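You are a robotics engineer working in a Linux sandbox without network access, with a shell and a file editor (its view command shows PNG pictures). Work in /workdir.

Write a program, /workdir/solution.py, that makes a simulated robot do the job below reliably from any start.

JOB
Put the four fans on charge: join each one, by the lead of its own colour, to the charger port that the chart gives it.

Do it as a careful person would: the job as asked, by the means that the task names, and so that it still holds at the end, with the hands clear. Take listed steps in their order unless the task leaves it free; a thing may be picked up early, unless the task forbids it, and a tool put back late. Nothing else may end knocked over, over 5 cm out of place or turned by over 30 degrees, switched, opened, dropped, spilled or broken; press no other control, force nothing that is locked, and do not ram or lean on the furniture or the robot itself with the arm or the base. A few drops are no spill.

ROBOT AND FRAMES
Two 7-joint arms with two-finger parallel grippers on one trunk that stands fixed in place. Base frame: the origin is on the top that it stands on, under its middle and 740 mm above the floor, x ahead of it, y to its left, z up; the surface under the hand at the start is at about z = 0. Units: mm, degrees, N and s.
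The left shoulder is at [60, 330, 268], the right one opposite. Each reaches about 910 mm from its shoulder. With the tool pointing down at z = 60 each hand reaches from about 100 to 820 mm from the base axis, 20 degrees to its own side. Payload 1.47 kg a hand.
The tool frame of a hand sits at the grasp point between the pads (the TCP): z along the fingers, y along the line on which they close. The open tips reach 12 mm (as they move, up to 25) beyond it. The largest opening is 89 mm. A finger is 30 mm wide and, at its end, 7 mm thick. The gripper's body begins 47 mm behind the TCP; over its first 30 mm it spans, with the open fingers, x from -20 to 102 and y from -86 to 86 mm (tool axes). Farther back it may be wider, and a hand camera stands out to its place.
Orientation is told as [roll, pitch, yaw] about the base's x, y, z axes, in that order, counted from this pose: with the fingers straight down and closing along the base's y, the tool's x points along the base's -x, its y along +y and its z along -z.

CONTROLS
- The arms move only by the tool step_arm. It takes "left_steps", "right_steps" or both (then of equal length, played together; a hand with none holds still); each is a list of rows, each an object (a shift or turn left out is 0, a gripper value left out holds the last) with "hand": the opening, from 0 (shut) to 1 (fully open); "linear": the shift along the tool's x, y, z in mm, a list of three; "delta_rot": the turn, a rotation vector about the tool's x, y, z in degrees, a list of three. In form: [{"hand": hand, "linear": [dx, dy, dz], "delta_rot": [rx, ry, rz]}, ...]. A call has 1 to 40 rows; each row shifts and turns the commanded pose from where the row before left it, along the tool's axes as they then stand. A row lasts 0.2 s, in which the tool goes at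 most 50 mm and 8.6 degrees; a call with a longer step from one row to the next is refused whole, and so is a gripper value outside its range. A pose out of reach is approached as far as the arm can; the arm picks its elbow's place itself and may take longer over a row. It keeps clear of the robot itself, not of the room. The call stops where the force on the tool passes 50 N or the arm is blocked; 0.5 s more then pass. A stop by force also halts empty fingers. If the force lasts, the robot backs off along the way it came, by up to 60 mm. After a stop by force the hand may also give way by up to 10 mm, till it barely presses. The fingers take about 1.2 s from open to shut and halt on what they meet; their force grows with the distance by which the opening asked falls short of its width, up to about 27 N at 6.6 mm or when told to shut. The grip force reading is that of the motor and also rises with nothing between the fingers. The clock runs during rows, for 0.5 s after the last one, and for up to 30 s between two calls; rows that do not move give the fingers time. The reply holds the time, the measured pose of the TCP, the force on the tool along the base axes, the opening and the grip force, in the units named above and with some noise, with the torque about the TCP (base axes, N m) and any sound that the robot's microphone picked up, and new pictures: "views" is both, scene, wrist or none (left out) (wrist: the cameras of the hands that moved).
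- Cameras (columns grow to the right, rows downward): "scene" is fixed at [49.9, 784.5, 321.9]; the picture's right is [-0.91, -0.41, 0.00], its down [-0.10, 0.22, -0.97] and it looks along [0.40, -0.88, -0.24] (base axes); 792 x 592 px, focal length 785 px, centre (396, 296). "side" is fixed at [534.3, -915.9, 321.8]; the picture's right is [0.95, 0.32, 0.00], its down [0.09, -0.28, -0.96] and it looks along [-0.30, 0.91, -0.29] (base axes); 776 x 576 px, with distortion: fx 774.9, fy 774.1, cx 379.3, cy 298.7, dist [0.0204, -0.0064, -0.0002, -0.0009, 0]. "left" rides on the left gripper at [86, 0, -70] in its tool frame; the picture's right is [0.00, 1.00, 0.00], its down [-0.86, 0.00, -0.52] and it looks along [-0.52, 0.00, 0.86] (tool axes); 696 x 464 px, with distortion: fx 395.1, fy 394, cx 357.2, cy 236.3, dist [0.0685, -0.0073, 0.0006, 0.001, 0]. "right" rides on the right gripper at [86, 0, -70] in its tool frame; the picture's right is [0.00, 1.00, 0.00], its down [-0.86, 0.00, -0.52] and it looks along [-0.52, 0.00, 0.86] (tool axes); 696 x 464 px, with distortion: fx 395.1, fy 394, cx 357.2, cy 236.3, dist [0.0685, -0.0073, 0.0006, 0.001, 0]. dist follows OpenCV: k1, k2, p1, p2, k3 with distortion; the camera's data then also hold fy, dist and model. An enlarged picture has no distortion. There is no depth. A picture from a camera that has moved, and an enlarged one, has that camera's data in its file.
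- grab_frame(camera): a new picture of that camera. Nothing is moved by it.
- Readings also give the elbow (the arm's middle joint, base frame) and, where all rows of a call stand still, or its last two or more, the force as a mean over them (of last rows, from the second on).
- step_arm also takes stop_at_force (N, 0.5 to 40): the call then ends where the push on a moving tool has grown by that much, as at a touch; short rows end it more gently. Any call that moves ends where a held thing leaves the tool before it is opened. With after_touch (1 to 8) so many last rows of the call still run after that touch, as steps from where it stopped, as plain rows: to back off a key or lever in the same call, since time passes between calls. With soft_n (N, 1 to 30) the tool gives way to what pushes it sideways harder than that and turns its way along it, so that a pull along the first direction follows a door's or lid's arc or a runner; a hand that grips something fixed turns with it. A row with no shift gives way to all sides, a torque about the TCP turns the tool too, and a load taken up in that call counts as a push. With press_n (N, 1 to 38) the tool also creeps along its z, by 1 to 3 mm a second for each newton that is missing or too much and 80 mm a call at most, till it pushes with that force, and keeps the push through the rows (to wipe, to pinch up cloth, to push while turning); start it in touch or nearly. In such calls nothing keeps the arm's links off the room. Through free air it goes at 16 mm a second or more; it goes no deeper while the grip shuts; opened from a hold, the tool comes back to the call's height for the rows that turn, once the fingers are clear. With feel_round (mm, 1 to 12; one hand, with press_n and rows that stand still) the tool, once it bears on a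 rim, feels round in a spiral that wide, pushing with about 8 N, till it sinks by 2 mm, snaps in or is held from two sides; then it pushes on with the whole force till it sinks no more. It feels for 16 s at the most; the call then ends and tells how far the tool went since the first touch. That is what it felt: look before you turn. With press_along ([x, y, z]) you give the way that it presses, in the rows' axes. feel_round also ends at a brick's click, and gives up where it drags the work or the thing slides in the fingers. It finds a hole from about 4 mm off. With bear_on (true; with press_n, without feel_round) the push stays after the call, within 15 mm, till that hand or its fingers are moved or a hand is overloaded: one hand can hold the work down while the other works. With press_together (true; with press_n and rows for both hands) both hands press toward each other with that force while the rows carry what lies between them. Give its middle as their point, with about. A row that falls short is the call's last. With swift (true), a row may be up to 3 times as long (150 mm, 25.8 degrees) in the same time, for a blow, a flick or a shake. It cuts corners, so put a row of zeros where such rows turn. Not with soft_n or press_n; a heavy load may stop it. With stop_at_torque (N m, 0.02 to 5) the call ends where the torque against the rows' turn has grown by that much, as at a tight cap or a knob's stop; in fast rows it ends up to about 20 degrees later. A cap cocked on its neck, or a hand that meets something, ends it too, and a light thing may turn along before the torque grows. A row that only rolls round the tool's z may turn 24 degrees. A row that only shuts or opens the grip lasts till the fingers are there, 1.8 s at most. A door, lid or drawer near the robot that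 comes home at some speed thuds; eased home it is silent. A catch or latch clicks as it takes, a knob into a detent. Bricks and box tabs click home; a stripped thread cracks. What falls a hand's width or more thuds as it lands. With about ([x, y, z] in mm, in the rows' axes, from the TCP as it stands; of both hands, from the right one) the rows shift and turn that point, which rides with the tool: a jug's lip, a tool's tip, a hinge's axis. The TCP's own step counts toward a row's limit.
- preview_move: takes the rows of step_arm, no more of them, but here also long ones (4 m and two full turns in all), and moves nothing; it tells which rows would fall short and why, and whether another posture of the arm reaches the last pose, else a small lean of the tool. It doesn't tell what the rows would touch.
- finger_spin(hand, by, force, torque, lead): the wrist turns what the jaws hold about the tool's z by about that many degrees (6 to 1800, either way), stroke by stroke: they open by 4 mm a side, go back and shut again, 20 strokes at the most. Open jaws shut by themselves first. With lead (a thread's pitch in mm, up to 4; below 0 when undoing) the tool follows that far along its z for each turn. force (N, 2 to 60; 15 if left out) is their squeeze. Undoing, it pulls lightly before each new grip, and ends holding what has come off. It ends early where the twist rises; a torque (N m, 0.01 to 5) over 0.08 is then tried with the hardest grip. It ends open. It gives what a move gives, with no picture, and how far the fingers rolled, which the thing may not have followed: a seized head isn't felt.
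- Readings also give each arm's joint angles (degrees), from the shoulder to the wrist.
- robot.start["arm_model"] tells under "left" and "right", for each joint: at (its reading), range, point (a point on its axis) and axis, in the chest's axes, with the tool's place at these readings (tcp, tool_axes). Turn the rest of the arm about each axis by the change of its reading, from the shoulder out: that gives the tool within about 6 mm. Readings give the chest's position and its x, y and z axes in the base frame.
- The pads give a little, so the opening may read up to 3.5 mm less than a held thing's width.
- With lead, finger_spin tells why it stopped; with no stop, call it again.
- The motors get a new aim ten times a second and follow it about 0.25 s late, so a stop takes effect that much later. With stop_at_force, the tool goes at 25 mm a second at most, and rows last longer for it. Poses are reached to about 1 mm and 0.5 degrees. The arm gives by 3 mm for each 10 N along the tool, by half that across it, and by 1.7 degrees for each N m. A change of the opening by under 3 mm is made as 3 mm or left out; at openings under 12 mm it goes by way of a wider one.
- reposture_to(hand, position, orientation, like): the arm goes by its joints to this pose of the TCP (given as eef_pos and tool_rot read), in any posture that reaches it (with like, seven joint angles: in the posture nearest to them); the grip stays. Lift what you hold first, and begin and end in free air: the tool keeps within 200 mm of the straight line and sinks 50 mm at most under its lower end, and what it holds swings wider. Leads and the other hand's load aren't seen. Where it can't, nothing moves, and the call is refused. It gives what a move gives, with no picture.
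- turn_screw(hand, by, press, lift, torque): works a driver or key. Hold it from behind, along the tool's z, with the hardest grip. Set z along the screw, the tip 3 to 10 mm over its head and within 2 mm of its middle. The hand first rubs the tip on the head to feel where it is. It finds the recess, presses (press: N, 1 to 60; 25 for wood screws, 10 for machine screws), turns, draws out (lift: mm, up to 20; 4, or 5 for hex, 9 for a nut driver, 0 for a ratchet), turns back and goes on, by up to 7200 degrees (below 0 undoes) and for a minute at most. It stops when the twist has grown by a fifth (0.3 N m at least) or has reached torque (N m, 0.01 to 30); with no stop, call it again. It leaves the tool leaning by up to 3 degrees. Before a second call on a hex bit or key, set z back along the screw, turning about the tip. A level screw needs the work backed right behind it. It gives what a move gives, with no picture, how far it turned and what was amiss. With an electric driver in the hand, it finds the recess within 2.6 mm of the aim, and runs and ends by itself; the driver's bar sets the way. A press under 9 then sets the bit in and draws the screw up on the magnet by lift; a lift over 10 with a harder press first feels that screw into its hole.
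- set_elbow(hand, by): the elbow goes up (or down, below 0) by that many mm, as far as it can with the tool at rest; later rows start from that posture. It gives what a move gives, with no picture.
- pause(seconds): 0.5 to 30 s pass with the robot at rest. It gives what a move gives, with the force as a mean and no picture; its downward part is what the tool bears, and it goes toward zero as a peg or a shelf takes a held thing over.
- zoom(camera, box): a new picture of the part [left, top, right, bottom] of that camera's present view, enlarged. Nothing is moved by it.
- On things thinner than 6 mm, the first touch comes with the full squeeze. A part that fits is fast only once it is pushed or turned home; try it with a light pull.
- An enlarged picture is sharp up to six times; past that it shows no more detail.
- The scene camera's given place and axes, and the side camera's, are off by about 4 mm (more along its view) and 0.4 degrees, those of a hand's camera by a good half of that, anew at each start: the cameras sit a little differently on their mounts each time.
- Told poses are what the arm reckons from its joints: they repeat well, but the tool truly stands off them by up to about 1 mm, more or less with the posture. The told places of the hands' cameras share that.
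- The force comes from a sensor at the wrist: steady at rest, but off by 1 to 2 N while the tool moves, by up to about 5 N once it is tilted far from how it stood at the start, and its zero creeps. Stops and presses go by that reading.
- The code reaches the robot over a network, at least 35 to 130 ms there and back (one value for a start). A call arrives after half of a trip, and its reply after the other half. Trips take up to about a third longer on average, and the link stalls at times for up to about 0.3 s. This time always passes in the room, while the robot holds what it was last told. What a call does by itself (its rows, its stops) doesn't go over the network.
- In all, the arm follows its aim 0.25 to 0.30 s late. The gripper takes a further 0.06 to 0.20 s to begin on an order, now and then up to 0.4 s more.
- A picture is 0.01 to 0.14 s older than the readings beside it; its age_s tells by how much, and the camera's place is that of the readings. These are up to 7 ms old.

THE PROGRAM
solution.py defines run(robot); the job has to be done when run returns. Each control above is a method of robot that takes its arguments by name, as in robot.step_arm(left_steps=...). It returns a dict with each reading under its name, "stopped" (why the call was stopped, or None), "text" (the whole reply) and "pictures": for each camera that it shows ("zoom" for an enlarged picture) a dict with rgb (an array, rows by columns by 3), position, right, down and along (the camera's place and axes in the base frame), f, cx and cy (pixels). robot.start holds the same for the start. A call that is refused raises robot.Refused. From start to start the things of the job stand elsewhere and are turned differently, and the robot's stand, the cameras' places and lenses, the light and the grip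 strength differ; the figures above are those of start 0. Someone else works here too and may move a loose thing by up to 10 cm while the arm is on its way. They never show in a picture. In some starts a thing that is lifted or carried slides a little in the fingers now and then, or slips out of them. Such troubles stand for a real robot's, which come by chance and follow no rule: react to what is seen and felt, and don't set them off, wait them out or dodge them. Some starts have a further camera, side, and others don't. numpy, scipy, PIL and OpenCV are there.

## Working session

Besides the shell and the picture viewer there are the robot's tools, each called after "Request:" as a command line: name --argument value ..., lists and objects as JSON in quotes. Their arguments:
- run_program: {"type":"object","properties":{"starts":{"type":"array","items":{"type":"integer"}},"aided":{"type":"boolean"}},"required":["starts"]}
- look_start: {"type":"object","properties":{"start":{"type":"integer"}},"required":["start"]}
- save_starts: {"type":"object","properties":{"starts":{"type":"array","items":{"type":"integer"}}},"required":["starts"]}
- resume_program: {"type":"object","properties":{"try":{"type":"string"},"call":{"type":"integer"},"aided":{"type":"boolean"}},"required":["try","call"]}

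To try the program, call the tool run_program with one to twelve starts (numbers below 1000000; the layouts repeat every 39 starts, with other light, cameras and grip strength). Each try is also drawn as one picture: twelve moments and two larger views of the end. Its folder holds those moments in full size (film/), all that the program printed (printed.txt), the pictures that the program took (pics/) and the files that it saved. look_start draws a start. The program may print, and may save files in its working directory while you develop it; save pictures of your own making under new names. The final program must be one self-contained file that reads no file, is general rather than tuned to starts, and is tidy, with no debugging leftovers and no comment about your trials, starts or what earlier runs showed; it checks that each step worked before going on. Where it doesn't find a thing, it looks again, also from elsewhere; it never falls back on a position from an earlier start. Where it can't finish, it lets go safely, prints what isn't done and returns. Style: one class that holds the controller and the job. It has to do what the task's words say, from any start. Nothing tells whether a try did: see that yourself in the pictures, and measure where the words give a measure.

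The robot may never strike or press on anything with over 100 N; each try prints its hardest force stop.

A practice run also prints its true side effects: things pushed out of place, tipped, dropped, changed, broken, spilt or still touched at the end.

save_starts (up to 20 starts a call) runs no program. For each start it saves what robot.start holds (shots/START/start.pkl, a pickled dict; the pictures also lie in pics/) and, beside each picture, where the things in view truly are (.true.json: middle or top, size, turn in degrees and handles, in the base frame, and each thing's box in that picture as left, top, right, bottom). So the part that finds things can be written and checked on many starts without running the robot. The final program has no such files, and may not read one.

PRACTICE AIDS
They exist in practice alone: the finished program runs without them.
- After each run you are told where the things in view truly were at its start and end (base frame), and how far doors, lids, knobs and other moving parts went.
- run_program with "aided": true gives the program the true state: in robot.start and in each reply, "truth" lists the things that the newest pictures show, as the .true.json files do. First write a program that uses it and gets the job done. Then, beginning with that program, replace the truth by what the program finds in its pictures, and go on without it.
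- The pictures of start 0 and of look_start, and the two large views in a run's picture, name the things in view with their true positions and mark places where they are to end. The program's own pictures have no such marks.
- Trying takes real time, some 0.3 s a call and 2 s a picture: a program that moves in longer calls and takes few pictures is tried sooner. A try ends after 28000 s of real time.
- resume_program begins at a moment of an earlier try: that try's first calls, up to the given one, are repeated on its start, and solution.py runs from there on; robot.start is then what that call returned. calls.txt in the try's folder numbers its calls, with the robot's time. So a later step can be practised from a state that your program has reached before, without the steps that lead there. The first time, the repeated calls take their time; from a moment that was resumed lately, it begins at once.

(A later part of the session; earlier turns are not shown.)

```bash
cd /workdir && cat src/c_move.py
```

```text
# ---------------------------------------------------------------------------------------------
# Grips and obstacles

def grip_at(tilt, height, behind):
    """The tool's pose in the frame of a lying thing of this height, pinched with this slant.

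    The fingers' lower corner stays just off the bench, so far behind the thing's front face.
    """
    sin, cos = np.sin(tilt), np.cos(tilt)
    axes = frame([sin, 0, cos], [cos, 0, -sin])
    corner = np.array([-behind, 0, 1.0 - height / 2])
    return Record(place=corner + axes @ [FINGER_HALF_WIDTH, 0, -FINGER_TIP], axes=axes, tilt=tilt)


def seating_grips(plug):
    """Grips that leave the front of the plug free for its socket; the best first."""
    return [grip_at(tilt, plug.height, min(2 * FINGER_HALF_WIDTH * np.sin(tilt) + FRONT_LEFT_FREE, REARMOST_GRIP))
            for tilt in SEATING_TILTS]


def carrying_grips(thing):
    """Grips from either end of a thing that only has to be laid elsewhere; the best first."""
    about_face = Record(place=np.array([-BODY_LENGTH, 0, 0]), axes=upright(np.pi))
    grips = [grip_at(tilt, thing.height, BODY_LENGTH / 2 + FINGER_HALF_WIDTH * np.sin(tilt) ** 4)
             for tilt in CARRYING_TILTS]
    return [either for grip in grips for either in (grip, compose(about_face, grip))]


def neck_of(plug):
    """The piece of a lying plug's lead just behind its boot, as a thing to pinch."""
    along = BODY_LENGTH + BOOT_LENGTH + 6
    return changed(shifted(plug, [BODY_LENGTH / 2 - along, 0, 0]), across=CORD_THICKNESS, along=along, plug=plug)


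def seated_tools(socket, held):
    """The two poses of the tool in which the held plug is home in the socket."""
    face = socket.axes[:, 0 if held.flat else 1]
    return [compose(Record(place=socket.place, axes=frame(-UP, way * face)), inverted(held)) for way in (1, -1)]


def moved(pose, shift):
    return changed(pose, place=pose.place + shift)


def raised(pose, height):
    return moved(pose, UP * height)


def shifted(pose, along_its_axes):
    return moved(pose, pose.axes @ along_its_axes)


def other_hand(hand):
    return HANDS[hand == "left"]


def hand_near(point):
    return HANDS[int(point[1] < 0)]


def other_end(key):
    colour, kind = key
    return colour, "small" if kind == "large" else "large"


def joined(postures):
    """Several pairs of postures and their costs as one."""
    return [np.concatenate(part) for part in zip(*postures)]


def furniture_solids(fans, ports, chart):
    """The fans on their tray, the charger, and the chart with all that lies behind it."""
    def standing(thing, x, half, top, rounding=0.0):
        middle = (thing.place + thing.axes[:, 0] * x) * [1, 1, 0]
        return prism(middle, [*half, top], thing.axes, rounding)

    solids = []
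    for fan in fans:
        solids += [standing(fan, 9, (107, 62), 10), standing(fan, -33, (53, HANDLE_HALF_WIDTH), FAN_TOP),
                   standing(fan, -40, (12, 32), 30)]
        solids += [standing(fan, 58.5, (0, 0), top, radius) for radius, top in ((46, 42), (36, 48), (28, 52))]
    charger = changed(ports[0], place=np.mean([port.place for port in ports], 0))
    solids += [standing(charger, -PORT_OFFSET, CHARGER_HALF, CHARGER_TOP), standing(charger, -PORT_OFFSET, (12, 143), 6)]
    axes = chart_axes(chart.heading)
    solids += [prism(chart.foot + axes @ [0, -CHART_LENGTH / 2, 150], [CHART_HALF_WIDTH, CHART_LENGTH / 2, 150], axes),
               standing(Record(place=chart.foot, axes=upright(chart.heading)), 330, (100, 2000), 2000)]
    return solids


# ---------------------------------------------------------------------------------------------
# The controller and the job

class Setback(Exception):
    """A step did not work."""


class Awkward(Setback):
    """A thing can't be taken where it lies."""


import time  # DEBUG
def log(*things):  # DEBUG
    np.set_printoptions(precision=2, suppress=True, linewidth=200)  # DEBUG
    with open("log.txt", "a") as file:  # DEBUG
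        print(*[round(float(t), 2) if isinstance(t, (float, np.floating)) else t for t in things], file=file)  # DEBUG
class FanCharging:
    """The robot's controls, the planning of its moves, and the job.

    A key is a plug's colour and kind; it also names the socket that the plug belongs in.
    """

    def __init__(self, robot):
        self.robot = robot
        self.state = robot.start
        self.calls = 0  # DEBUG
        self.truth = {}  # DEBUG
        chest, chest_axes = np.array(self.state["chest position"]), np.array(self.state["chest axes"])
        self.chain = {h: arm_chain(self.state["arm_model"][h], chest, chest_axes) for h in HANDS}
        self.lens = {h: self.in_tool(h, as_view(self.state["pictures"][h])) for h in HANDS}
        self.gains = {h: np.ones(3, np.float32) for h in HANDS}
        self.solids = robot_solids(self.chain.values())
        self.solids += [prism(picture["position"], [40, 40, 40])
                        for name, picture in self.state["pictures"].items() if name not in HANDS]
        self.columns = {h: prism(chain.points[0] * [1, 1, 0], [0, 0, chain.points[0][2]], rounding=COLUMN_KEEP_OUT)
                        for h, chain in self.chain.items()}
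        self.furniture = [prism([550, 0, 0], [400, 450, 210]), prism([730, 0, 0], [250, 450, 290]),
                          prism([830, 0, 0], [200, 2000, 2000])]
        self.random = np.random.default_rng(0)
        self.fans, self.ports, self.chart, self.sockets = {}, None, None, {}
        self.seated, self.jammed = set(), set()
        self.known_seats = {}
        self.last_seen = {}
        self.mishaps, self.balked = [], []
        self.out_of_reach = {h: [] for h in HANDS}
        self.depth_error = dict.fromkeys(HANDS, 0.0)
        self.leads = np.empty((0, 3))
        self.held = None
        self.popped = False

    # -----------------------------------------------------------------------------------------
    # Readings and controls

    def act(self, control, **arguments):
        """Works a control, and notices if a plug is pulled out or lost meanwhile."""
        self.state = getattr(self.robot, control)(**arguments)
        self.calls += 1  # DEBUG
        if self.state["time"] > 1900: raise TimeoutError  # DEBUG
        heard = [line for line in self.state["text"].split("\n") if "heard" in line]  # DEBUG
        if heard or self.state["stopped"]: log("      #", self.calls, control, heard, str(self.state["stopped"])[:150])  # DEBUG
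        self.popped |= self.heard("pop")
        held = self.held
        if held and ("left the tool" in str(self.state["stopped"]) or self.opening(held.hand) < held.across - 2.5):
            log("   LOST", self.pose(held.hand).place, self.opening(held.hand))  # DEBUG
            self.held, self.last_seen[held.key] = None, self.pose(held.hand).place
            self.set_opening(held.hand, held.across + 12)
            self.lift(held.hand, 30)
            raise Setback("it slipped out of the fingers")

    def heard(self, sound):
        return any("heard" in line and sound in line for line in self.state["text"].splitlines())

    def pose(self, hand):
        angles = Rotation.from_euler("xyz", self.state[f"{hand}_tool_rot"], degrees=True)
        return Record(place=np.array(self.state[f"{hand}_eef_pos"]), axes=angles.as_matrix() @ FINGERS_DOWN)

    def joints(self, hand):
        return np.radians(self.state[f"{hand}_joint angles"])

    def force(self, hand):
        return np.array(self.state[f"{hand}_force"])

    def opening(self, hand):
        return self.state[f"{hand}_grip_width"]

    def in_tool(self, hand, pose):
        return compose(inverted(self.pose(hand)), pose)

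    def distance(self, hand, pose):
        return np.linalg.norm(self.pose(hand).place - pose.place)

    def set_opening(self, hand, width):
        self.act("step_arm", **{f"{hand}_steps": [{"hand": float(np.clip(width / FULL_OPENING, 0, 1))}]})

    def trace(self, hand, poses, **options):
        """Moves the tool through the poses, a row for each; tells whether it was stopped or fell short."""
        rows = [{"linear": ((after.place - before.place) @ before.axes).tolist(),
                 "delta_rot": np.degrees(turn_between(before.axes, after.axes)).tolist()}
                for before, after in zip([self.pose(hand)] + poses, poses)]
        for first in range(0, len(rows), 40):
            self.act("step_arm", **{f"{hand}_steps": rows[first:first + 40]}, **options)
            if self.state["stopped"]:
                return True
        fell_short = self.distance(hand, poses[-1]) > 6
        if fell_short:
            log("   short", poses[-1].place, self.pose(hand).place - poses[-1].place, self.state["text"][:300].replace("\n", " "))  # DEBUG
            self.note_out_of_reach(hand, poses[-1].place)
        return fell_short

    def note_out_of_reach(self, hand, place):
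        self.out_of_reach[hand].append(place)
        self.known_seats.clear()

    def glide(self, hand, goal, step=30.0, still=0, **options):
        """Moves the tool along a straight line, then rests some rows; tells whether it was stopped."""
        now = self.pose(hand)
        twist = turn_between(now.axes, goal.axes)
        count = int(max(self.distance(hand, goal) / step, np.linalg.norm(twist) / 0.12)) + 1
        poses = [Record(place=now.place + share * (goal.place - now.place), axes=now.axes @ turn(share * twist))
                 for share in np.arange(1, count + 1) / count]
        return self.trace(hand, poses + [goal] * still, **options)

    def settle(self, hand, goal):
        """Moves the tool to the pose, and corrects what it is off sideways; tells whether it met something."""
        for _ in range(3):
            if self.glide(hand, goal, step=8, still=2, stop_at_force=10):
                return True
            if np.linalg.norm((self.pose(hand).place - goal.place)[:2]) < 0.35:
                break
        return False

    def lift(self, hand, height, step=30.0):
        self.glide(hand, raised(self.pose(hand), height), step)

    def rest(self):
        self.act("pause", seconds=0.5)

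    def taken(self, hand, picture):
        """A picture of the resting hand's camera as a view, with its true colours and the camera's true place."""
        view, camera = as_view(picture), compose(self.pose(hand), self.lens[hand])
        self.calls += 1  # DEBUG
        log("      pic", self.calls, hand, "cam", camera.place.round(3).tolist(), camera.axes.round(6).tolist())  # DEBUG
        rgb = np.minimum(view.rgb * self.gains[hand], self.gains[hand].min())
        return changed(view, rgb=rgb, place=camera.place, axes=camera.axes)

    def picture(self, hand):
        self.rest()
        return self.taken(hand, self.robot.grab_frame(camera=hand)["pictures"][hand])

    def close_up(self, hand, point, radius):
        """An enlarged picture of what lies within the radius of the point."""
        self.rest()
        camera = compose(self.pose(hand), self.lens[hand])
        size = np.array(camera.rgb.shape[1::-1])
        half = size * np.clip(radius / pixel_size(camera, point) / size[1], 1 / 12, 1 / 2)
        middle = np.clip(project(camera, point), half, size - half)
        box = np.round(np.concatenate([middle - half, middle + half])).astype(int).tolist()
        reply = self.robot.zoom(camera=hand, box=box); self.truth = {t["name"]: t for t in (reply.get("truth") or [])}  # DEBUG
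        return self.taken(hand, reply["pictures"]["zoom"])  # DEBUG
        return self.taken(hand, self.robot.zoom(camera=hand, box=box)["pictures"]["zoom"])

    # -----------------------------------------------------------------------------------------
    # Planning and making free moves

    def obstacles(self):
        """Everything that stands on the bench, with the plugs that are already in their sockets."""
        standing = [prism(self.sockets[key].place + UP * 22, [5, 9, 22], self.sockets[key].axes)
                    for key in self.seated]
        return self.solids + self.furniture + standing

    def anchor(self, key):
        """Where the other end of the plug's lead is plugged in, or None."""
        return self.sockets[other_end(key)].place if other_end(key) in self.seated else None

    def hand_room(self, place, axes, opening):
        """How far a hand in each of these poses stays from the obstacles."""
        spheres = hand_spheres(opening)
        middles = place[..., None, :] + spheres[:, :3] @ axes.swapaxes(-1, -2)
        return (distance_to([*self.obstacles(), *self.columns.values()], middles) - spheres[:, 3]).min(-1)

    def covering(self, hand, joints, opening):
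        """The middles and radii of the spheres that cover the hand, then the arm, in these postures."""
        tcp, tool, points, _ = forward(self.chain[hand], joints)
        spheres = hand_spheres(opening)
        links, link_radii = arm_spheres(points)
        middles = np.concatenate([tcp[..., None, :] + spheres[:, :3] @ tool.swapaxes(-1, -2), links], -2)
        return middles, np.concatenate([spheres[:, 3], link_radii])

    def clearance(self, hand, joints, opening, alone=False):
        """How far the arm stays from everything else in each posture; alone: the other arm aside."""
        middles, radii = self.covering(hand, joints, opening)
        points = forward(self.chain[hand], joints)[2]
        of_hand = np.arange(len(radii)) < len(hand_spheres(opening))
        gaps = [distance_to(self.obstacles(), middles) - radii, middles[..., 2] - radii]
        gaps += [distance_to([column], middles[..., of_hand, :]) - radii[of_hand] - OTHER_ARM_MARGIN * (owner != hand)
                 for owner, column in self.columns.items()]
        for share in (0.35, 0.7):
            upper_arm = points[..., 1, None, :] * (1 - share) + points[..., 2, None, :] * share
            gaps.append(np.linalg.norm(middles[..., of_hand, :] - upper_arm, axis=-1) - radii[of_hand] - 50)
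        if not alone:
            other = other_hand(hand)
            theirs, their_radii = self.covering(other, self.joints(other), self.opening(other))
            big, their_big = radii > 12, their_radii > 12
            apart = np.linalg.norm(middles[..., big, None, :] - theirs[their_big], axis=-1)
            gaps.append((apart - radii[big, None] - their_radii[their_big] - 20).min(-1))
        return np.concatenate(gaps, -1).min(-1)

    def postures(self, hand, pose, opening, drop=0.0, alone=False):
        """Postures that hold the pose, and the same pose lower by drop; with how awkward each is."""
        chain, position, tool = self.chain[hand], pose.place, pose.axes
        if self.hand_room(position - UP * drop, tool, opening) < 0:
            return NO_POSTURES
        seeds = self.random.uniform(np.radians([-40, -80, -110, 70, -80, 30, -180]),
                                    np.radians([150, 70, 50, 160, 80, 130, 180]), (48, 7))
        joints, arrived = inverse(chain, np.vstack([seeds, self.joints(hand)]), position, tool)
        joints = joints[arrived]
        joints[:, 6] = (joints[:, 6] + np.pi) % (2 * np.pi) - np.pi
        cost, lower = np.zeros(len(joints)), joints
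        failures = sum(np.linalg.norm((position - place)[:2]) < 50 for place in self.out_of_reach[hand])
        for depth in sorted({0.0, drop / 2, drop}):
            if not len(joints):
                break
            lower, arrived = inverse(chain, lower, position - UP * depth, tool)
            gap, margin = self.clearance(hand, lower, opening, alone), joint_margin(chain, lower)
            cost = np.maximum(cost, 8 * np.maximum(0.3 - margin, 0) + 8 * np.maximum(lower[:, 3] - 2.75, 0)
                              + 4 * np.maximum(0.6 - lower[:, 5], 0))
            fit = arrived & (gap > 0) & (margin > 0.07) & (lower[:, 3] < 2.97) & (lower[:, 5] > 0.15)
            joints, lower, cost = joints[fit], lower[fit], cost[fit]
        return joints, cost + failures + 0.25 * np.linalg.norm(joints[:, :6] - EASY_POSTURE, axis=1)

    def in_straight_reach(self, hand, goals):
        """For each pose, whether the hand gets there along a straight line without hitting anything."""
        chain, now, opening = self.chain[hand], self.pose(hand), self.opening(hand)
        shifts = np.array([goal.place - now.place for goal in goals])
        twists = np.array([turn_between(now.axes, goal.axes) for goal in goals])
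        joints, fit = np.tile(self.joints(hand), (len(goals), 1)), np.ones(len(goals), bool)
        least = min(0.0, self.clearance(hand, joints[0], opening) - 0.5)
        for share in np.linspace(0, 1, 13)[1:]:
            joints, arrived = inverse(chain, joints, now.place + share * shifts, now.axes @ turn(share * twists), 8)
            fit &= (arrived & (self.clearance(hand, joints, opening) > least)
                    & (joint_margin(chain, joints) > 0.03) & (joints[:, 3] < 2.97))
        return fit

    @staticmethod
    def effort(start, goal):
        """What a move between postures costs."""
        return 0.25 * np.linalg.norm(goal - start, axis=-1)

    def route(self, hand, start, goal, opening, alone=False):
        """Postures to pass through so that the TCP goes over an arch, or straight, and hits nothing.

        A held lead whose other end is plugged in is left slack on the way.
        """
        chain = self.chain[hand]
        anchor = self.anchor(self.held.key) if self.held and self.held.hand == hand else None
        ends = forward(chain, np.stack([start, goal]))[0]
        count = int(max(np.abs(goal - start).max() / 0.12, np.linalg.norm(ends[1] - ends[0]) / 20, 4)) + 1
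        share = np.linspace(0, 1, count)[:, None]
        least = min(0.0, self.clearance(hand, start, opening, alone) - 0.5)
        for lift in (60, 130, 0) if ends[:, 2].min() < 240 and count > 5 else (0, 60, 130):
            line = ends[0] + share * (ends[1] - ends[0]) + UP * lift * np.minimum(1, 4 * np.minimum(share, 1 - share))
            if anchor is not None:
                stretch = np.linalg.norm(line - anchor, axis=1)
                if stretch.max() > max(SLACK_REACH, stretch[0] + 10, stretch[-1] + 10):
                    continue
            path, arrived = inverse(chain, start + share * (goal - start), line)
            if not (arrived.all() and np.abs(np.diff(path, axis=0)).max() < 0.4 and path[1:, 3].max() < 3.0
                    and joint_margin(chain, path[1:]).min() > 0.01
                    and self.clearance(hand, path, opening, alone).min() > least):
                continue
            stops, at = [], 0
            while at < count - 1:
                for to in range(count - 1, at, -1):
                    cut = np.linspace(path[at], path[to], to - at + 1)
                    stray = forward(chain, cut)[0] - line[at:to + 1]
                    if (np.abs(stray).max() < 35 and stray[:, 2].min() > -10 - lift / 4
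                            and self.clearance(hand, cut, opening, alone).min() > least):
                        break
                stops.append(path[to])
                at = to
            return stops
        return None

    def follow(self, hand, stops):
        """Goes through the postures, by rows where the arm refuses; tells whether it came to the last."""
        for joints in stops:
            count = int(np.abs(joints - self.joints(hand)) @ [20, 20, 14, 14, 8, 8, 8]) + 3
            tcp, tool, _, _ = forward(self.chain[hand], np.linspace(self.joints(hand), joints, count))
            poses = [Record(place=place, axes=axes) for place, axes in zip(tcp[1:], tool[1:])]
            angles = Rotation.from_matrix(tool[-1] @ FINGERS_DOWN).as_euler("xyz", degrees=True)
            try:
                self.act("reposture_to", hand=hand, position=tcp[-1].tolist(), orientation=angles.tolist(),
                         like=np.degrees(joints).tolist())
            except self.robot.Refused:
                import sys; log("   refused", hand, tcp[-1].round(), np.degrees(joints).round(), str(sys.exc_info()[1])[:200])  # DEBUG
                self.trace(hand, poses)
            log("      at", self.calls, hand, self.state["time"], tcp[-1].round(), np.degrees(joints).round(), np.abs(np.degrees(self.joints(hand) - joints)).max().round(), self.force(hand))  # DEBUG
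            if self.state["stopped"] or self.distance(hand, poses[-1]) > 8:
                log("   astray", self.distance(hand, poses[-1]), self.state["text"][:300].replace("\n", " "))  # DEBUG
                self.note_out_of_reach(hand, forward(self.chain[hand], stops[-1])[0])
                return False
        return True

    def travel(self, hand, goals, costs):
        """Takes the hand to the best of these postures that it can get to, an empty one if need be by its home."""
        for by_home in (False, True):
            if by_home and not (len(goals) and self.held is None and self.go_home(hand)):
                break
            if self.go_straight(hand, goals, costs):
                return True
        return False

    def go_straight(self, hand, goals, costs):
        """Takes the hand to the best of these postures that has a route from where it is."""
        ranked = goals[np.argsort(costs + self.effort(self.joints(hand), goals))[:16]]
        routes = (self.route(hand, self.joints(hand), goal, self.opening(hand)) for goal in ranked)
        return any(self.follow(hand, stops) for stops in islice(filter(None, routes), 3))

    def go_home(self, hand):
        """Takes the hand out of the way, up at its own side and with the elbow outward."""
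        def elbow_inward(joints):
            points = forward(self.chain[hand], joints)[2]
            return np.maximum(SIDE[hand] * (points[..., 0, 1] - points[..., 3, 1]) + 30, 0)

        home = Record(place=np.array([300.0, SIDE[hand] * 500, 350]), axes=FINGERS_DOWN)
        if self.distance(hand, home) < 10 and elbow_inward(self.joints(hand)) < 25:
            return True
        for rise in (0, 60, 60):
            if rise:
                self.lift(hand, rise)
            turned = [changed(home, axes=upright(angle) @ home.axes) for angle in np.radians([0, 90, 180, 270])]
            goals, costs = joined(self.postures(hand, pose, FULL_OPENING) for pose in turned)
            if self.go_straight(hand, goals, costs + elbow_inward(goals) / 15):
                return True
        return False

    def look_at(self, hand, point, distance, headings=(0.0,), slant=0.0):
        """Brings the hand's camera to face the point from above; gives its picture, or None.

        A heading is the way from the camera towards the fingers; slant tips the view that way.
        """
        self.go_home(other_hand(hand))
        found = []
        for heading in headings:
            along = level(heading) * np.sin(slant) - UP * np.cos(slant)
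            camera = Record(place=point - distance * along, axes=frame(np.cross(UP, level(heading)), along))
            found.append(self.postures(hand, compose(camera, inverted(self.lens[hand])), FULL_OPENING + 20))
        if not self.travel(hand, *joined(found)):
            return None
        return self.picture(hand)
```

```bash
cd /workdir && sed -n 1,345p src/d_job.py
```

```text
    # -----------------------------------------------------------------------------------------
    # Getting to know the bench

    def calibrate(self, hand):
        """Finds the camera's colour cast and its true place on the hand."""
        images = [self.lens[hand].rgb]
        for x, y in ((330, 400), (250, 480), (330, 250)):
            view = self.look_at(hand, np.array([x, SIDE[hand] * y, 0.0]), 450)
            if view is None:
                continue
            images.append(view.rgb)
            lens = fitted_lens(changed(self.lens[hand], rgb=np.max(images, 0)))
            if lens is not None:
                self.lens[hand], self.gains[hand] = lens, white_balance(images)
                log("mount", hand, lens.place, np.degrees(turn_between(np.eye(3), lens.axes)), self.gains[hand])  # DEBUG
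                return
        raise Setback(f"the {hand} camera's place could not be checked")

    def survey(self, colours, charger):
        """Finds the fans of these colours and, if asked, the charger; so it knows each plug's socket."""
        colours = list(colours)
        for x, y in ((440, 90), (440, -90), (330, 90), (330, -90), (500, 220), (500, -220), (380, 280), (380, -280)):
            view = self.look_at(hand_near((x, y)), np.array([x, y, 0.0]), 500, slant=np.radians(20))
            if view is None:
                continue
            if charger and (ports := find_ports(view)):
                self.ports, charger = ports, False
            found = {colour: fan for colour in colours if (fan := find_fan(view, colour))}
            self.fans.update(found)
            colours = [colour for colour in colours if colour not in found]
            log("survey", x, y, self.ports and self.ports[0].place, {c: (f.place, np.degrees(heading_of(f.axes[:, 0])).round(1)) for c, f in found.items()})  # DEBUG
            if not colours and not charger:
                break
        else:
            raise Setback("the charger and the four fans were not all found")
        self.chart = self.chart or self.find_chart()
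        for colour, fan in self.fans.items():
            self.sockets[colour, "small"] = fan
            self.sockets[colour, "large"] = changed(self.ports[self.chart.ports[colour] - 1], colour=colour)
        self.furniture = furniture_solids(self.fans.values(), self.ports, self.chart)
        self.known_seats.clear()

    def find_chart(self):
        """Reads the chart that stands behind the fans."""
        middle = np.mean([fan.place for fan in self.fans.values()], 0) * [1, 1, 0]
        heading = heading_of(sum(fan.axes[:, 0] for fan in self.fans.values()))
        for back, aside, slant in ((135, 0, 58), (135, 90, 50), (135, -90, 50), (220, 0, 58), (135, 0, 40)):
            foot = middle + upright(heading) @ [back, aside, 0]
            view = self.look_at(hand_near(foot), foot - chart_axes(heading)[:, 1] * 190, 440, [heading], np.radians(slant))
            chart = view and read_chart(view, foot, heading)
            log("chart", chart)  # DEBUG
            if chart:
                return chart
        raise Setback("the chart could not be read")

    def look_over(self, hand, x, y):
        """A picture of the bench around this point; close to the robot, the camera looks back at it."""
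        heading, slant = (0, 8) if x > 150 else (180, 28)
        return self.look_at(hand, np.array([x, y, 0.0]), 400, np.radians(heading + np.array([0, 25, -25])), np.radians(slant))

    def in_plain_view(self, view, points):
        """Whether no obstacle stands between the camera and each of these points of the bench."""
        sights = at_height(view, points[..., None, :], np.arange(5.0, 80, 8)[:, None])
        return distance_to(self.obstacles(), sights).min(-1) > 1

    def loose_plugs(self, view, key, middle, half):
        """The plugs of the key's colour that lie in plain view on the bench."""
        kinds = [kind for colour, kind in (key, other_end(key)) if (colour, kind) not in self.seated]
        return [plug for plug in find_plugs(view, key[0], kinds, middle, half) if self.in_plain_view(view, body_middle(plug))]

    def search(self, key):
        """Looks over the bench from one place after another until it sees the plug; or None."""
        colour, kind = key
        side = np.sign(self.fans[colour].place[1] - np.mean([fan.place[1] for fan in self.fans.values()]))
        spots = [(x, y * sign) for sign in (side, -side)
                 for x, y in ((330, 330), (190, 170), (190, 480), (60, 170), (60, 490), (520, 400), (330, 90))]
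        if key in self.last_seen:
            x, y, _ = self.last_seen[key]
            spots[:0] = [(max(x + ahead, 190), y + aside) for ahead, aside in ((60, 0), (120, 90), (120, -90))]
        doubtful, traces = [], [self.sockets[key].place[None]]
        for x, y in spots:
            view = self.look_over(hand_near((x, y)), x, y)
            if view is None:
                continue
            plugs = self.loose_plugs(view, key, seen_middle(view, 0), (380, 400))
            for plug in plugs: log("   seen", plug.colour, plug.kind, plug.flat, plug.place, np.degrees(heading_of(plug.axes[:, 0])), plug.all)  # DEBUG
            others = [plug for plug in plugs if plug.kind != kind and plug.support > 0.75]
            if others:
                self.last_seen[other_end(key)] = others[0].place
            told_apart = others or other_end(key) in self.seated
            plug = max((plug for plug in plugs if plug.kind == kind and (plug.flat or told_apart)),
                       key=lambda plug: plug.support, default=None)
            if plug and (plug.support > 0.75 or any(np.linalg.norm(plug.place - place) < 6 for place in doubtful)):
                self.last_seen[key] = plug.place
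                self.leads = coloured_points(view, COLOURS)
                return plug
            doubtful += [plug.place] if plug else []
            points = coloured_points(view, [colour])
            traces.append(points[self.in_plain_view(view, points)])
        traces = np.vstack(traces)
        far = np.linalg.norm(traces - self.sockets[other_end(key)].place, axis=1)
        near = np.linalg.norm(traces - (doubtful or [self.last_seen.get(key, np.inf)])[-1], axis=1)
        self.last_seen[key] = traces[near.argmin() if near.min() < 60 else np.argsort(far)[int(0.98 * len(far))]]
        return None

    def pieces_of_lead(self, key):
        """Places where the plug's lead can be pinched, near the plug and away from other leads."""
        end = self.last_seen[key]
        hand, middle = hand_near(end), np.array([max(end[0] + 80, 200), end[1], 0.0])
        views = [self.look_over(hand, middle[0] + x, middle[1] + y) for x, y in ((0, 0), (80, 0), (30, -100 * SIDE[hand]))]
        views = [view for view in views if view]
        points = lead_points(views, key[0], middle, self.fans[key[0]]) if len(views) > 1 else []
        if len(points) < 20:
            return []
        self.leads = coloured_points(views[0], COLOURS)
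        pieces = [piece for piece in cord_pieces(points, end) if 20 < piece.along < 260]
        log("   pieces", len(points), end, [(body_middle(p).round(), round(p.along), round(np.degrees(heading_of(p.axes[:, 0])))) for p in pieces])  # DEBUG
        return sorted(pieces, key=lambda piece: abs(piece.along - 45) + 20 * max(14 - self.apart_from_leads(piece, body_middle(piece)), 0))

    def apart_from_leads(self, thing, points):
        """How far the points are from the leads and plugs that were last seen, this thing aside."""
        x, y, _ = ((self.leads - thing.place) @ thing.axes).T
        others = self.leads[(np.abs(x + 30) > 45) | (np.abs(y) > thing.across / 2 + 5)]
        return cKDTree(others[:, :2]).query(points[..., :2])[0]

    def went_wrong(self, thing):
        """Whether an earlier attempt at a thing in this place came to nothing."""
        return any(np.linalg.norm(body_middle(thing) - place) < 8 for place in self.mishaps)

    # -----------------------------------------------------------------------------------------
    # Picking up and laying down

    def seat_postures(self, hand, plug, grip):
        """For both ways round, the postures from which the plug goes straight down into its socket."""
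        key = plug.colour, plug.kind
        case = hand, key, plug.flat, grip.tilt, frozenset(self.seated)
        if case not in self.known_seats:
            tools = seated_tools(self.sockets[key], changed(plug, **vars(inverted(grip))))
            self.known_seats[case] = [
                self.postures(hand, raised(tool, SOCKET_HOVER), plug.across + 9, SOCKET_HOVER, alone=True)
                if self.hand_room(tool.place, tool.axes, plug.across) > 0 else NO_POSTURES for tool in tools]
        return self.known_seats[case]

    def pick_options(self, thing, for_socket):
        """Hands, grips and postures that pick the thing, if asked so that it can go in; the cheapest first."""
        options = []
        for hand in HANDS:
            for rank, grip in enumerate(seating_grips(thing) if for_socket else carrying_grips(thing)):
                seats, seat_costs = joined(self.seat_postures(hand, thing, grip)) if for_socket else NO_POSTURES
                if for_socket and not len(seats):
                    continue
                picks, costs = self.postures(hand, raised(compose(thing, grip), PICK_HOVER),
                                             thing.across + 8, PICK_HOVER, alone=True)
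                costs = costs + (0.25 if for_socket else 0.1) * rank + max(0, -SIDE[hand] * thing.place[1]) / 200
                onward = [None] * len(picks)
                if for_socket:
                    further = seat_costs + self.effort(picks[:, None], seats)
                    costs, onward = costs + further.min(1), seats[further.argmin(1)]
                options += [Record(cost=costs[i], hand=hand, grip=grip, pick=picks[i], seat=onward[i])
                            for i in np.argsort(costs)[:6]]
        return sorted(options, key=lambda option: option.cost)

    def pick_plans(self, thing, for_socket):
        """The options to pick the thing that have a route on to the socket, if one is needed."""
        for option in self.pick_options(thing, for_socket)[:40]:
            if not for_socket or self.route(option.hand, option.pick, option.seat, thing.across + 1, alone=True):
                log("   plan", option.hand, np.degrees(option.grip.tilt), option.cost, np.degrees(option.pick).round(), for_socket and np.degrees(option.seat).round())  # DEBUG
                yield option

    def side_view(self, hand, point):
        """A close picture of the point between the fingers from a little aside, if there is room; or None."""
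        now = self.pose(hand)
        for aside in (40, -40, 25, -25):
            goal, opening = shifted(now, [0, aside, 0]), 1.45 * abs(aside) + 16
            room = self.hand_room(np.array([now.place, goal.place]), now.axes, opening)
            if room.min() > 0 and self.in_straight_reach(hand, [goal])[0]:
                before = self.opening(hand)
                self.set_opening(hand, opening)
                self.glide(hand, goal, step=20)
                view = self.close_up(hand, point, 36)
                self.glide(hand, now, step=20)
                self.set_opening(hand, before)
                return view
        return None

    def look_again(self, hand, key, thing):
        """The thing as it lies now: a plug and its neck are looked at from close by, and from two sides."""
        if thing.along:
            return neck_of(self.look_again(hand, key, thing.plug)) if thing.plug else thing
        view = self.close_up(hand, body_middle(thing), 36)
        fits = [fit_lying(view, thing)] + self.loose_plugs(view, key, body_middle(thing), (50, 50))
        seen = max((fit for fit in fits if fit.kind == thing.kind), key=lambda fit: fit.support)
        log("   lying", seen.flat, seen.support, seen.place)  # DEBUG
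        if seen.support > 0.4 and (aside := self.side_view(hand, body_middle(seen))):
            seen = fit_askew([view, aside], seen)
            t = self.truth.get(f"{seen.kind} {seen.colour} plug")  # DEBUG
            log("   stereo", *seen.raw, t and (90 - t["tilt"], t["centre"][2]))  # DEBUG
        log("   close", seen.kind, seen.flat, seen.place, np.degrees(heading_of(seen.axes[:, 0])), np.degrees(seen.axes[2, 0]), seen.support)  # DEBUG
        if seen.support < 0.6:
            raise Awkward("it did not lie where it had been seen")
        self.last_seen[key] = seen.place
        return seen

    def hover_over(self, key, thing, for_socket):
        """Brings a hand over the thing; tells the plan that it follows, and the thing as it lies now."""
        for _ in range(4):
            for plan in islice(self.pick_plans(thing, for_socket), 6):
                self.go_home(other_hand(plan.hand))
                self.set_opening(plan.hand, thing.across + 18)
                if self.travel(plan.hand, plan.pick[None], np.zeros(1)):
                    break
            else:
                raise Awkward("no hand can take it where it lies")
            planned, thing = thing, self.look_again(plan.hand, key, thing)
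            if (thing.flat == planned.flat and np.linalg.norm(thing.place - planned.place) < 5
                    and thing.axes[:, 0] @ planned.axes[:, 0] > 0.995):
                return plan, thing
        raise Awkward("it did not lie still")

    def straddle(self, hand, grasp, opening, deeper):
        """Lowers the open fingers until they touch; tells how far they stay above the grasp."""
        self.set_opening(hand, opening)
        if not (self.settle(hand, raised(grasp, 18)) or self.glide(hand, raised(grasp, 5), step=4, stop_at_force=6)):
            self.glide(hand, raised(grasp, -deeper), step=1, stop_at_force=4)
        miss = self.pose(hand).place - grasp.place
        log("   touch", miss, self.force(hand))  # DEBUG
        return miss[2] if np.linalg.norm(miss[:2]) < 3 else np.inf

    def take(self, key, thing, for_socket=False):
        """Pinches a plug or a piece of its lead and lifts it; if asked, so that it can go into its socket."""
        plan, thing = self.hover_over(key, thing, for_socket)
        hand, grasp = plan.hand, compose(thing, plan.grip)
        hover, posture = self.pose(hand), self.joints(hand)
        roughly_seen = thing.along and not thing.plug
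        roomy = roughly_seen and self.hand_room(grasp.place, grasp.axes, 22) > 0 and self.apart_from_leads(thing, body_middle(thing)) > 12
        above = self.straddle(hand, grasp, 22 if roomy else thing.across + 8, 12 if roughly_seen else 5)
        reached = above < (5.0 if roughly_seen else 3.8)
        if reached:
            self.lift(hand, 1.5)
            self.set_opening(hand, 0)
            log("   shut", self.pose(hand).place - grasp.place, self.force(hand), self.opening(hand))  # DEBUG
        if not (reached and thing.across - 2.3 < self.opening(hand) < thing.across + 1.5):
            self.picture(hand)  # DEBUG
            if reached:
                self.set_opening(hand, max(thing.across, self.opening(hand)) + 8)
            self.glide(hand, hover, step=15)
            raise Awkward("the fingers did not close on it" if reached else "something lay in the fingers' way")
        place = self.in_tool(hand, thing).place * [1, 0, 1]
        self.held = changed(thing, key=key, hand=hand, place=place, axes=plan.grip.axes.T, grip=plan.grip,
                            posture=posture, as_it_lay=thing)
        self.lift(hand, PICK_HOVER if for_socket else 22, step=20)

    def check_hold(self):
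        """Measures anew how far along and to the side the plug sits in the fingers."""
        hand, guess = self.held.hand, self.held
        view = self.in_tool(hand, self.close_up(hand, body_middle(compose(self.pose(hand), guess)), 28))
        fit = fit_plug([view], guess, [5, 2, 0.05, 0.002, 0.002, 0.005], [6, 3, 1.5, 0.8, 0.6])
        t = self.truth.get(f"{guess.kind} {guess.colour} plug")  # DEBUG
        log("   tight", compose(inverted(guess), fit).place, fit.support, t and (compose(inverted(compose(self.pose(hand), fit)), Record(place=np.array(t["centre"]), axes=np.eye(3))).place, t["tilt"]))  # DEBUG
        if fit.support > 0.35:
            self.held = fit

    def free_spots(self):
        """Where to move the hand so that the plug comes to lie well, with the plug there; the best first.

        A plug that is drawn by its lead trails straight behind the hand. A lead that is plugged in
        stays slack, and is not drawn in under the fans' handles.
        """
        held, anchor, now = self.held, self.anchor(self.held.key), self.pose(self.held.hand)
        fan = self.fans[held.key[0]]
        xs, ys = grid((210, 540), 30)
        middles = np.stack([xs + 340, ys, 0 * xs], -1).reshape(-1, 3)
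        cluttered = np.maximum(35 - self.apart_from_leads(held.as_it_lay, middles), 0)
        spots = []
        for heading in np.radians(np.arange(0, 360, 20)):
            plug = lying_plug(*held.key, held.flat, np.zeros(3), heading)
            tools = [compose(plug, grip) for grip in seating_grips(plug)[::2]]
            room = np.minimum(np.max([self.hand_room(middles + tool.place + UP * 3, tool.axes, 30) for tool in tools], 0),
                              distance_to(self.obstacles(), middles + plug.place) - 20)
            if held.along:
                rest = changed(now, place=-level(heading) * (held.along - BODY_LENGTH / 2))
                trail = (self.last_seen[held.key] - middles) * [1, 1, 0]
                usable = trail @ level(heading) > np.maximum(0.95 * np.linalg.norm(trail, axis=1), 40)
            else:
                rest = compose(plug, inverted(held))
                usable = self.hand_room(middles + rest.place, rest.axes, held.across + 9) > 0
            places = (middles + rest.place) * [1, 1, 0] + UP * now.place[2]
            usable &= places[:, 0] > 60
            natural = level(np.pi)
            if anchor is not None:
                reach = max(SLACK_REACH - held.along, np.linalg.norm(now.place - anchor))
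                usable &= np.linalg.norm(places - anchor, axis=1) < reach
                usable &= (places - fan.place) @ fan.axes[:, 0] < max((now.place - fan.place) @ fan.axes[:, 0], -HANDLE_LENGTH) + 25
                natural = unit((middles - anchor) * [1, 1, 0])
            costs = (np.linalg.norm(places - now.place, axis=1) / 250 - 0.7 * natural @ level(heading)
                     + 0.3 * np.linalg.norm(turn_between(now.axes, rest.axes)) + np.maximum(40 - room, 0) / 25
                     + cluttered / 12 + self.random.uniform(0, 0.3, len(room)))
            spots += [(costs[i], changed(rest, place=places[i]), moved(plug, middles[i]))
                      for i in np.flatnonzero(usable & (room > 5))]
        spots = [spot[1:] for spot in sorted(spots, key=lambda spot: spot[0])[:400]]
        return list(compress(spots, self.in_straight_reach(held.hand, [tool for tool, _ in spots]))) if spots else []

    def hardship(self, plug):
        """What it costs at the worst to take a plug to its socket, if it turns a little as it is let go."""
        worst = 0.0
        for twist in (0.0, 0.3, -0.3):
            options = self.pick_options(changed(plug, axes=upright(twist) @ plug.axes), True)
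            if not options and not twist:
                return np.inf
            worst = max(worst, options[0].cost if options else 9.0)
        return worst

    def best_spot(self):
        """The hand's pose and the plug's at a free spot from which it goes to its socket easily, or None."""
        tried = []
        for tool, plug in self.free_spots():
            if not any(np.linalg.norm(plug.place - other.place) < 65 and plug.axes[:, 0] @ other.axes[:, 0] > 0.9
                       for _, _, other in tried):
                tried.append((self.hardship(plug), tool, plug))
                if tried[-1][0] < EASY_COST or len(tried) == 14:
                    break
        log("   spots", np.array([t[0] for t in tried]))  # DEBUG
        return min(tried, key=lambda spot: spot[0])[1:] if tried else None

    def lay_down(self):
        """Moves what is held, low over the bench, to a free spot and lets it go there."""
        held, hand = self.held, self.held.hand
        spot = self.best_spot()
        if spot is None:
            self.lift(hand, 50)
            spot = self.best_spot()
        if spot:
            tool, plug = spot
            log("   lay", plug.place, np.degrees(heading_of(plug.axes[:, 0])), tool.place)  # DEBUG
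            self.glide(hand, tool, step=5, stop_at_force=5)
            self.last_seen[held.key] = plug.place
            log("   laid", self.pose(hand).place - tool.place, self.force(hand))  # DEBUG
        now = self.pose(hand)
        drops = np.arange(0.0, 400, 3)
        blocked = self.hand_room(now.place - np.outer(drops, UP), now.axes, held.across + 9) < 0
        self.glide(hand, raised(now, -min(drops[blocked].min(initial=400), now.place[2])), step=3, stop_at_force=4)
        self.lift(hand, 1.5)
        self.let_go(0, PICK_HOVER)
```

```bash
cd /workdir && sed -n 346,700p src/d_job.py
```

```text
    def let_go(self, back, up):
        """Opens the fingers, draws them back along themselves and lifts the hand."""
        held, self.held = self.held, None
        self.set_opening(held.hand, held.across + 9)
        withdrawn = shifted(self.pose(held.hand), [0, 0, -back])
        self.glide(held.hand, withdrawn, step=15)
        self.glide(held.hand, raised(withdrawn, up), step=25)

    # -----------------------------------------------------------------------------------------
    # Putting a plug in

    def over(self, socket, height, offset=(0.0, 0.0)):
        """The tool's pose that has the held plug so high over its home, turned as it is now.

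        The offset is given aside and along the camera's depth.
        """
        axes, held = self.pose(self.held.hand).axes, shifted(self.held, [0, -offset[0], -offset[1]])
        return raised(max(seated_tools(socket, held), key=lambda tool: np.trace(axes.T @ tool.axes)), height)

    def locate(self, socket):
        """The socket where the lines of sight to its slot meet; whether it was seen, and seen with no lead on it."""
        hand, sights, found, crossed, clear = self.held.hand, [], socket, False, False
        for height, aside in ((SOCKET_HOVER, 0), (40, 0), (75, 25), (75, -25)):
            if self.glide(hand, shifted(self.over(found, height), [0, aside, 0]), stop_at_force=10):
                return changed(socket, seen=False, crossed=False)
            reach = 4 if any(sight.support > 0.85 for sight in sights) else 12
            view = self.close_up(hand, found.place, reach + 12)
            slot = find_slot(view, found, reach)
            covered = lead_lies_on(view, slot or found)
            crossed, clear = crossed or covered, clear or bool(slot and slot.support > 0.85 and not covered)
            log("   slot", slot and (slot.place, np.degrees(heading_of(slot.axes[:, 0])).round(1), slot.contrast.round(2), slot.support.round(2)), covered)  # DEBUG
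            if slot:
                sights.append(changed(slot, ray=unit(slot.place - view.place)))
                best = max(sights, key=lambda sight: sight.support)
                sights = [sight for sight in sights if np.linalg.norm(sight.place - best.place) < 3]
                found = changed(slot if slot.support > 0.85 else found, place=meeting_point(sights, socket.place))
            if clear and sum(sight.support for sight in sights) > 1.65:
                break
        log("   socket", found.place, crossed and not clear)  # DEBUG
        self.glide(hand, self.over(found, 40), stop_at_force=10)
        return changed(found, seen=bool(sights), crossed=crossed and not clear)

    def nose_over(self, socket, height, offset=(0.0, 0.0)):
        """The tool's pose that has the held plug's nose so high over the socket's rim."""
        return self.over(socket, PLUGS[socket.kind].nose + height, offset)

    def free_run(self, socket, height, way, most):
        """How far this way the nose can go from this height over the slot, as a shift."""
        start, runs = self.nose_over(socket, height), np.arange(0.0, most + 1, 2)
        shifts = runs[:, None] * way
        room = np.minimum(self.hand_room(start.place + shifts, start.axes, self.held.across),
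                          distance_to(self.obstacles(), socket.place + shifts + UP * (8 + height)) - 7)
        return way * np.clip(runs[room < 0].min(initial=np.inf) - 2, 0, most)

    def sweep(self, socket, angle):
        """Draws the plug's nose just over the slot along this line, to push off a lead that lies on it."""
        hand, skim = self.held.hand, self.nose_over(socket, 0)
        run = max((self.free_run(socket, 1, way * level(angle), 30) for way in (1, -1)), key=np.linalg.norm)
        start = moved(skim, self.free_run(socket, 1, -np.sign(run @ level(angle)) * level(angle), 12))
        self.settle(hand, raised(start, 10))
        touched = self.glide(hand, raised(start, -2.5), step=1, stop_at_force=2.5)
        height = self.pose(hand).place[2] - skim.place[2] + 1.0 if touched else 1.0
        self.glide(hand, raised(start, height), still=2)
        self.glide(hand, moved(skim, run + UP * height), step=3, stop_at_force=4)
        log("   sweep", run, touched, height, self.pose(hand).place - skim.place, self.force(hand))  # DEBUG
        self.lift(hand, 12)

    def stir(self, socket):
        """Takes the nose once round the slot, to push away a lead that would be pinched under the plug."""
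        hand, skim = self.held.hand, self.nose_over(socket, 1.5)
        runs = [self.free_run(socket, 1.5, socket.axes @ level(angle), 12) for angle in np.radians([90, 180, 270, 0, 90])]
        for shift in [np.zeros(3), *runs, np.zeros(3)]:
            if self.glide(hand, moved(skim, shift), step=3, stop_at_force=4):
                log("   stir stopped", shift, self.pose(hand).place - skim.place)  # DEBUG
                break
        self.lift(hand, NOSE_HOVER - 1.5)

    def come_down(self, socket):
        """Brings the nose just over the slot; tells whether the plug's own lead has stayed clear of it.

        If that falls on the socket, the plug comes down beside it and then across, so that it trails.
        """
        hand, low = self.held.hand, self.nose_over(socket, NOSE_HOVER)
        key = other_end(self.held.key)
        end = self.sockets[key].place if key in self.seated else self.last_seen.get(key, self.held.as_it_lay.place)
        asides = [self.free_run(socket, NOSE_HOVER + 2, socket.axes @ level(angle), 70)
                  for angle in np.radians([90, -90, 135, -135, 45, -45])]
        asides = sorted((aside for aside in asides if np.linalg.norm(aside) > 25), key=lambda aside: aside @ (socket.place - end))
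        for aside in [None, *asides[:4]]:
            if aside is not None:
                beside = moved(low, aside + UP * 2)
                self.glide(hand, self.over(socket, SOCKET_HOVER), stop_at_force=10)
                if not self.in_straight_reach(hand, [beside])[0]:
                    continue
                log("   aside", aside)  # DEBUG
                if self.glide(hand, moved(self.over(socket, SOCKET_HOVER), aside), stop_at_force=6) or self.glide(hand, beside, stop_at_force=6):
                    continue
            self.settle(hand, low)
            if socket.kind == "small":
                self.stir(socket)
                self.settle(hand, low)
            if not own_lead_lies_on(self.close_up(hand, socket.place, 20), socket):
                return True
        return False

    def feed(self, depth, unloaded):
        """Moves the held plug down by so much while giving way sideways; tells the push on it then."""
        hand, now = self.held.hand, self.pose(self.held.hand)
        give = np.clip(0.2 * (self.force(hand) - unloaded), -0.7, 0.7)
        self.glide(hand, moved(now, [give[0], give[1], -depth]), still=2)
        log("      feed", depth, self.pose(hand).place - self.aim.place, self.force(hand) - unloaded, "SNAP" * self.heard("snap"))  # DEBUG
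        return (self.force(hand) - unloaded)[2]

    def ease_off(self, unloaded, height=-np.inf):
        """Draws the hand back until it hardly pushes and is above the height; tells the push that is left."""
        hand = self.held.hand
        push = (self.force(hand) - unloaded)[2]
        for _ in range(20):
            if push < 1.5 and self.pose(hand).place[2] > height:
                break
            push = self.feed(-np.clip(0.3 * push, 2.0 if np.isfinite(height) else 1.0, 4.0), unloaded)
        return push

    def press_home(self, unloaded):
        """Takes a plug that has caught in its socket short of home higher up, and pushes it the rest of the way."""
        hand = self.held.hand
        for limit in (4.0, SEATING_FORCE + 6):
            for _ in range(14):
                if self.feed(1.5, unloaded) > limit or self.heard("snap"):
                    break
            snapped = self.heard("snap")
            self.ease_off(unloaded)
            if snapped:
                return
            self.set_opening(hand, self.held.across + 4)
            self.lift(hand, 3)
            self.set_opening(hand, 0)
        self.jammed.add(self.held.key)

    def push(self, socket, offset, height, rim_error):
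        """Feels from this height over the rim whether the nose enters, and if so pushes it home.

        A socket yields under the nose and its rim does not. Tells whether the plug is in, whether
        something lay in its way, and how high over the rim it first met anything.
        """
        hand, rim = self.held.hand, self.nose_over(socket, 0, offset)
        self.aim = self.over(socket, 0)  # DEBUG
        if self.settle(hand, raised(rim, height)):
            return False, True, height
        unloaded, pushes, heights, snapped = self.force(hand), [0.0], [height], False
        log("   push", offset, self.pose(hand).place - self.aim.place)  # DEBUG

        def height_at(push):
            return np.interp(push, np.maximum.accumulate(pushes), heights)

        while not snapped and pushes[-1] < SEATING_FORCE and heights[-1] > -15 and len(pushes) < 45:
            firm = max(pushes) > PROBING_FORCE
            if firm and (height_at(2.0) - height_at(PROBING_FORCE) < 1.0 or height_at(2.0) > rim_error):
                break
            pushes.append(self.feed(2.0 if firm or heights[-1] > 3 and max(pushes) < 1 else 1.0, unloaded))
            heights.append(self.pose(hand).place[2] - rim.place[2])
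            snapped = self.heard("snap")
        met, stiff = height_at(2.0), max(pushes) >= SEATING_FORCE
        left = self.ease_off(unloaded, -np.inf if snapped else rim.place[2] + max(met, 0) + 1)
        log("   pushed", offset, snapped, met, met - height_at(PROBING_FORCE), max(pushes), heights[-1], self.pose(hand).place - self.aim.place, left)  # DEBUG
        caught = not snapped and max(pushes) > 14 and left < -1.0
        if caught:
            self.press_home(unloaded)
        return snapped or caught, met > rim_error or stiff and met - heights[-1] > 2.5, met

    def seat(self, socket, rim_error):
        """Feels for the slot around where it was seen; tells whether the plug is in, or else was blocked."""
        hand, height = self.held.hand, NOSE_HOVER
        for probe in PROBES + [0, self.depth_error[hand]]:
            is_in, blocked, met = self.push(socket, probe, height, rim_error)
            if is_in:
                found = (self.pose(hand).place - self.over(socket, 0).place) @ compose(self.pose(hand), self.held).axes[:, 2]
                self.depth_error[hand] += 0.6 * np.clip(found - self.depth_error[hand], -2, 2)
                log("   depth", found, self.depth_error)  # DEBUG
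            if is_in or blocked:
                return is_in
            height = max(met, 0) + 2
        self.picture(hand)  # DEBUG
        raise Setback("it did not find its way in")

    def insert(self, key):
        """Takes the held plug to its socket, clears that if need be, pushes the plug home and lets go."""
        held, hand = self.held, self.held.hand
        self.check_hold()
        if not self.travel(hand, *joined(self.seat_postures(hand, held, held.grip))):
            raise Setback("its socket could not be reached")
        for swept in range(MOST_SWEEPS + 1):
            socket = self.locate(self.sockets[key])
            if socket.seen and (swept == MOST_SWEEPS or not socket.crossed):
                self.check_hold()
                if self.balked.count(key) < 2 and not self.come_down(socket):
                    self.balked.append(key)
                    raise Setback("its own lead kept falling on its socket")
                if self.seat(socket, 1.2 + 0.6 * swept):
                    self.sockets[key] = socket
                    self.seated.add(key)
                    return self.let_go(55, 65)
            if swept == MOST_SWEEPS or not (socket.seen or socket.crossed):
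                break
            for angle in (45, 135):
                self.sweep(socket, heading_of(socket.axes[:, 0]) + np.radians(angle + 45 * swept))
        if socket.seen:
            raise Setback("something lay on its socket")
        self.put_back()
        self.survey([key[0]] if key[1] == "small" else [], charger=key[1] == "large")
        raise Setback("its socket was not where it had been")

    def put_back(self):
        """Takes the held plug back to where it was picked, and lays it down near there."""
        hand = self.held.hand
        self.lift(hand, max(170 - self.pose(hand).place[2], 0))
        self.travel(hand, self.held.posture[None], np.zeros(1))
        self.lay_down()

    # -----------------------------------------------------------------------------------------
    # The job

    def bring_out(self, key, plug):
        """Lays a plug that lies awkwardly or out of sight elsewhere, taking it by any grip or by its lead."""
        def things():
            if plug:
                yield from (plug, neck_of(plug))
            yield from self.pieces_of_lead(key)

        for thing in things():
            if not self.went_wrong(thing):
                self.mishaps.append(body_middle(thing))
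                with suppress(Awkward):
                    self.take(key, thing)
                    return self.lay_down()
        self.mishaps.clear()

    def connect(self, key):
        """Makes one attempt to put the plug into its socket."""
        plug = self.search(key)
        try:
            if plug is None:
                raise Awkward("it was not found")
            self.take(key, plug, for_socket=True)
        except Awkward as why:
            log("   awkward", why)  # DEBUG
            self.bring_out(key, plug)
            raise
        self.insert(key)

    def inspect(self):
        """Looks at the sockets, and counts a plug as loose again if its slot is bare."""
        self.popped = False
        middle = np.mean([socket.place for socket in self.sockets.values()], 0)
        for aside in (60, -60):
            point = middle + [70, aside, 0]
            hand = hand_near(point)
            if self.look_at(hand, point, 420, slant=np.radians(20)) is None:
                continue
            for key in sorted(self.seated):
                view = self.close_up(hand, self.sockets[key].place, 30)
                slot = find_slot(view, self.sockets[key], 4)
                log("   inspect", key, slot and (slot.contrast, slot.support))  # DEBUG
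                if slot and slot.support > 0.85:
                    self.seated.remove(key)

    def ways_in(self, key, seated):
        """How many hands can easily put the plug in while these others are in their sockets."""
        self.seated, before = seated, self.seated
        plug = lying_plug(*key, True, np.zeros(3), 0.0)
        count = sum(any((joined(self.seat_postures(hand, plug, grip))[1] < EASY_COST).any() for grip in seating_grips(plug))
                    for hand in HANDS)
        self.seated = before
        return count

    def order_of_leads(self):
        """The colours in their order: first those that the other plugs would hem in, then the inner fans."""
        middle = np.mean([fan.place for fan in self.fans.values()], 0)
        hemmed_in = {key[0] for key in self.sockets
                     if (count := self.ways_in(key, set(self.sockets) - {key})) < len(HANDS) and count < self.ways_in(key, set())}
        return sorted(COLOURS, key=lambda colour: (colour not in hemmed_in, np.linalg.norm(self.fans[colour].place - middle)))

    def connect_all(self, setbacks):
        """Joins lead after lead, each at its fan first; a stubborn plug has to wait for the others."""
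        order = self.order_of_leads()
        log("order", order)  # DEBUG
        while True:
            keys = [key for key in self.sockets if key not in self.seated and len(setbacks[key]) < MOST_ATTEMPTS]
            if not keys:
                return
            key = min(keys, key=lambda key: (len(setbacks[key]) // 4, order.index(key[0]), key[1] == "large"))
            log("==", key, self.calls, self.state["time"], time.process_time())  # DEBUG
            try:
                self.connect(key)
                setbacks[key].append("it came out again")
            except Setback as why:
                log("SETBACK", key, why)  # DEBUG
                setbacks[key].append(str(why))
                with suppress(Setback):
                    if self.held:
                        self.put_back()
            if self.popped or len(self.seated) == len(self.sockets):
                self.inspect()

    def run(self):
        setbacks = {(colour, kind): [] for colour in COLOURS for kind in PLUGS}
        try:
            for hand in HANDS:
                self.calibrate(hand)
            self.survey(COLOURS, charger=True)
            self.connect_all(setbacks)
        except Setback as why:
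            print(f"Stopped: {why}.")
        except TimeoutError:  # DEBUG
            return print("TIMEOUT", [(c[0] + k[0], (c, k) in self.seated, [w[:18] for w in r]) for (c, k), r in setbacks.items() if len(r) > 1 or (c, k) not in self.seated])  # DEBUG
        for hand in HANDS:
            self.go_home(hand)
        for (colour, kind), reasons in setbacks.items():
            if (colour, kind) not in self.seated:
                print(f"Not done: the {kind} {colour} plug is not in its socket; {(reasons or ['it was not tried'])[-1]}.")
            elif (colour, kind) in self.jammed:
                print(f"Not done: the {kind} {colour} plug is caught in its socket short of home.")
        if len(self.seated - self.jammed) == len(setbacks):
            print("All four fans are on charge.")
        print([(c[0] + k[0], r[:-1]) for (c, k), r in setbacks.items() if len(r) > 1])  # DEBUG


def run(robot):
    FanCharging(robot).run()
```

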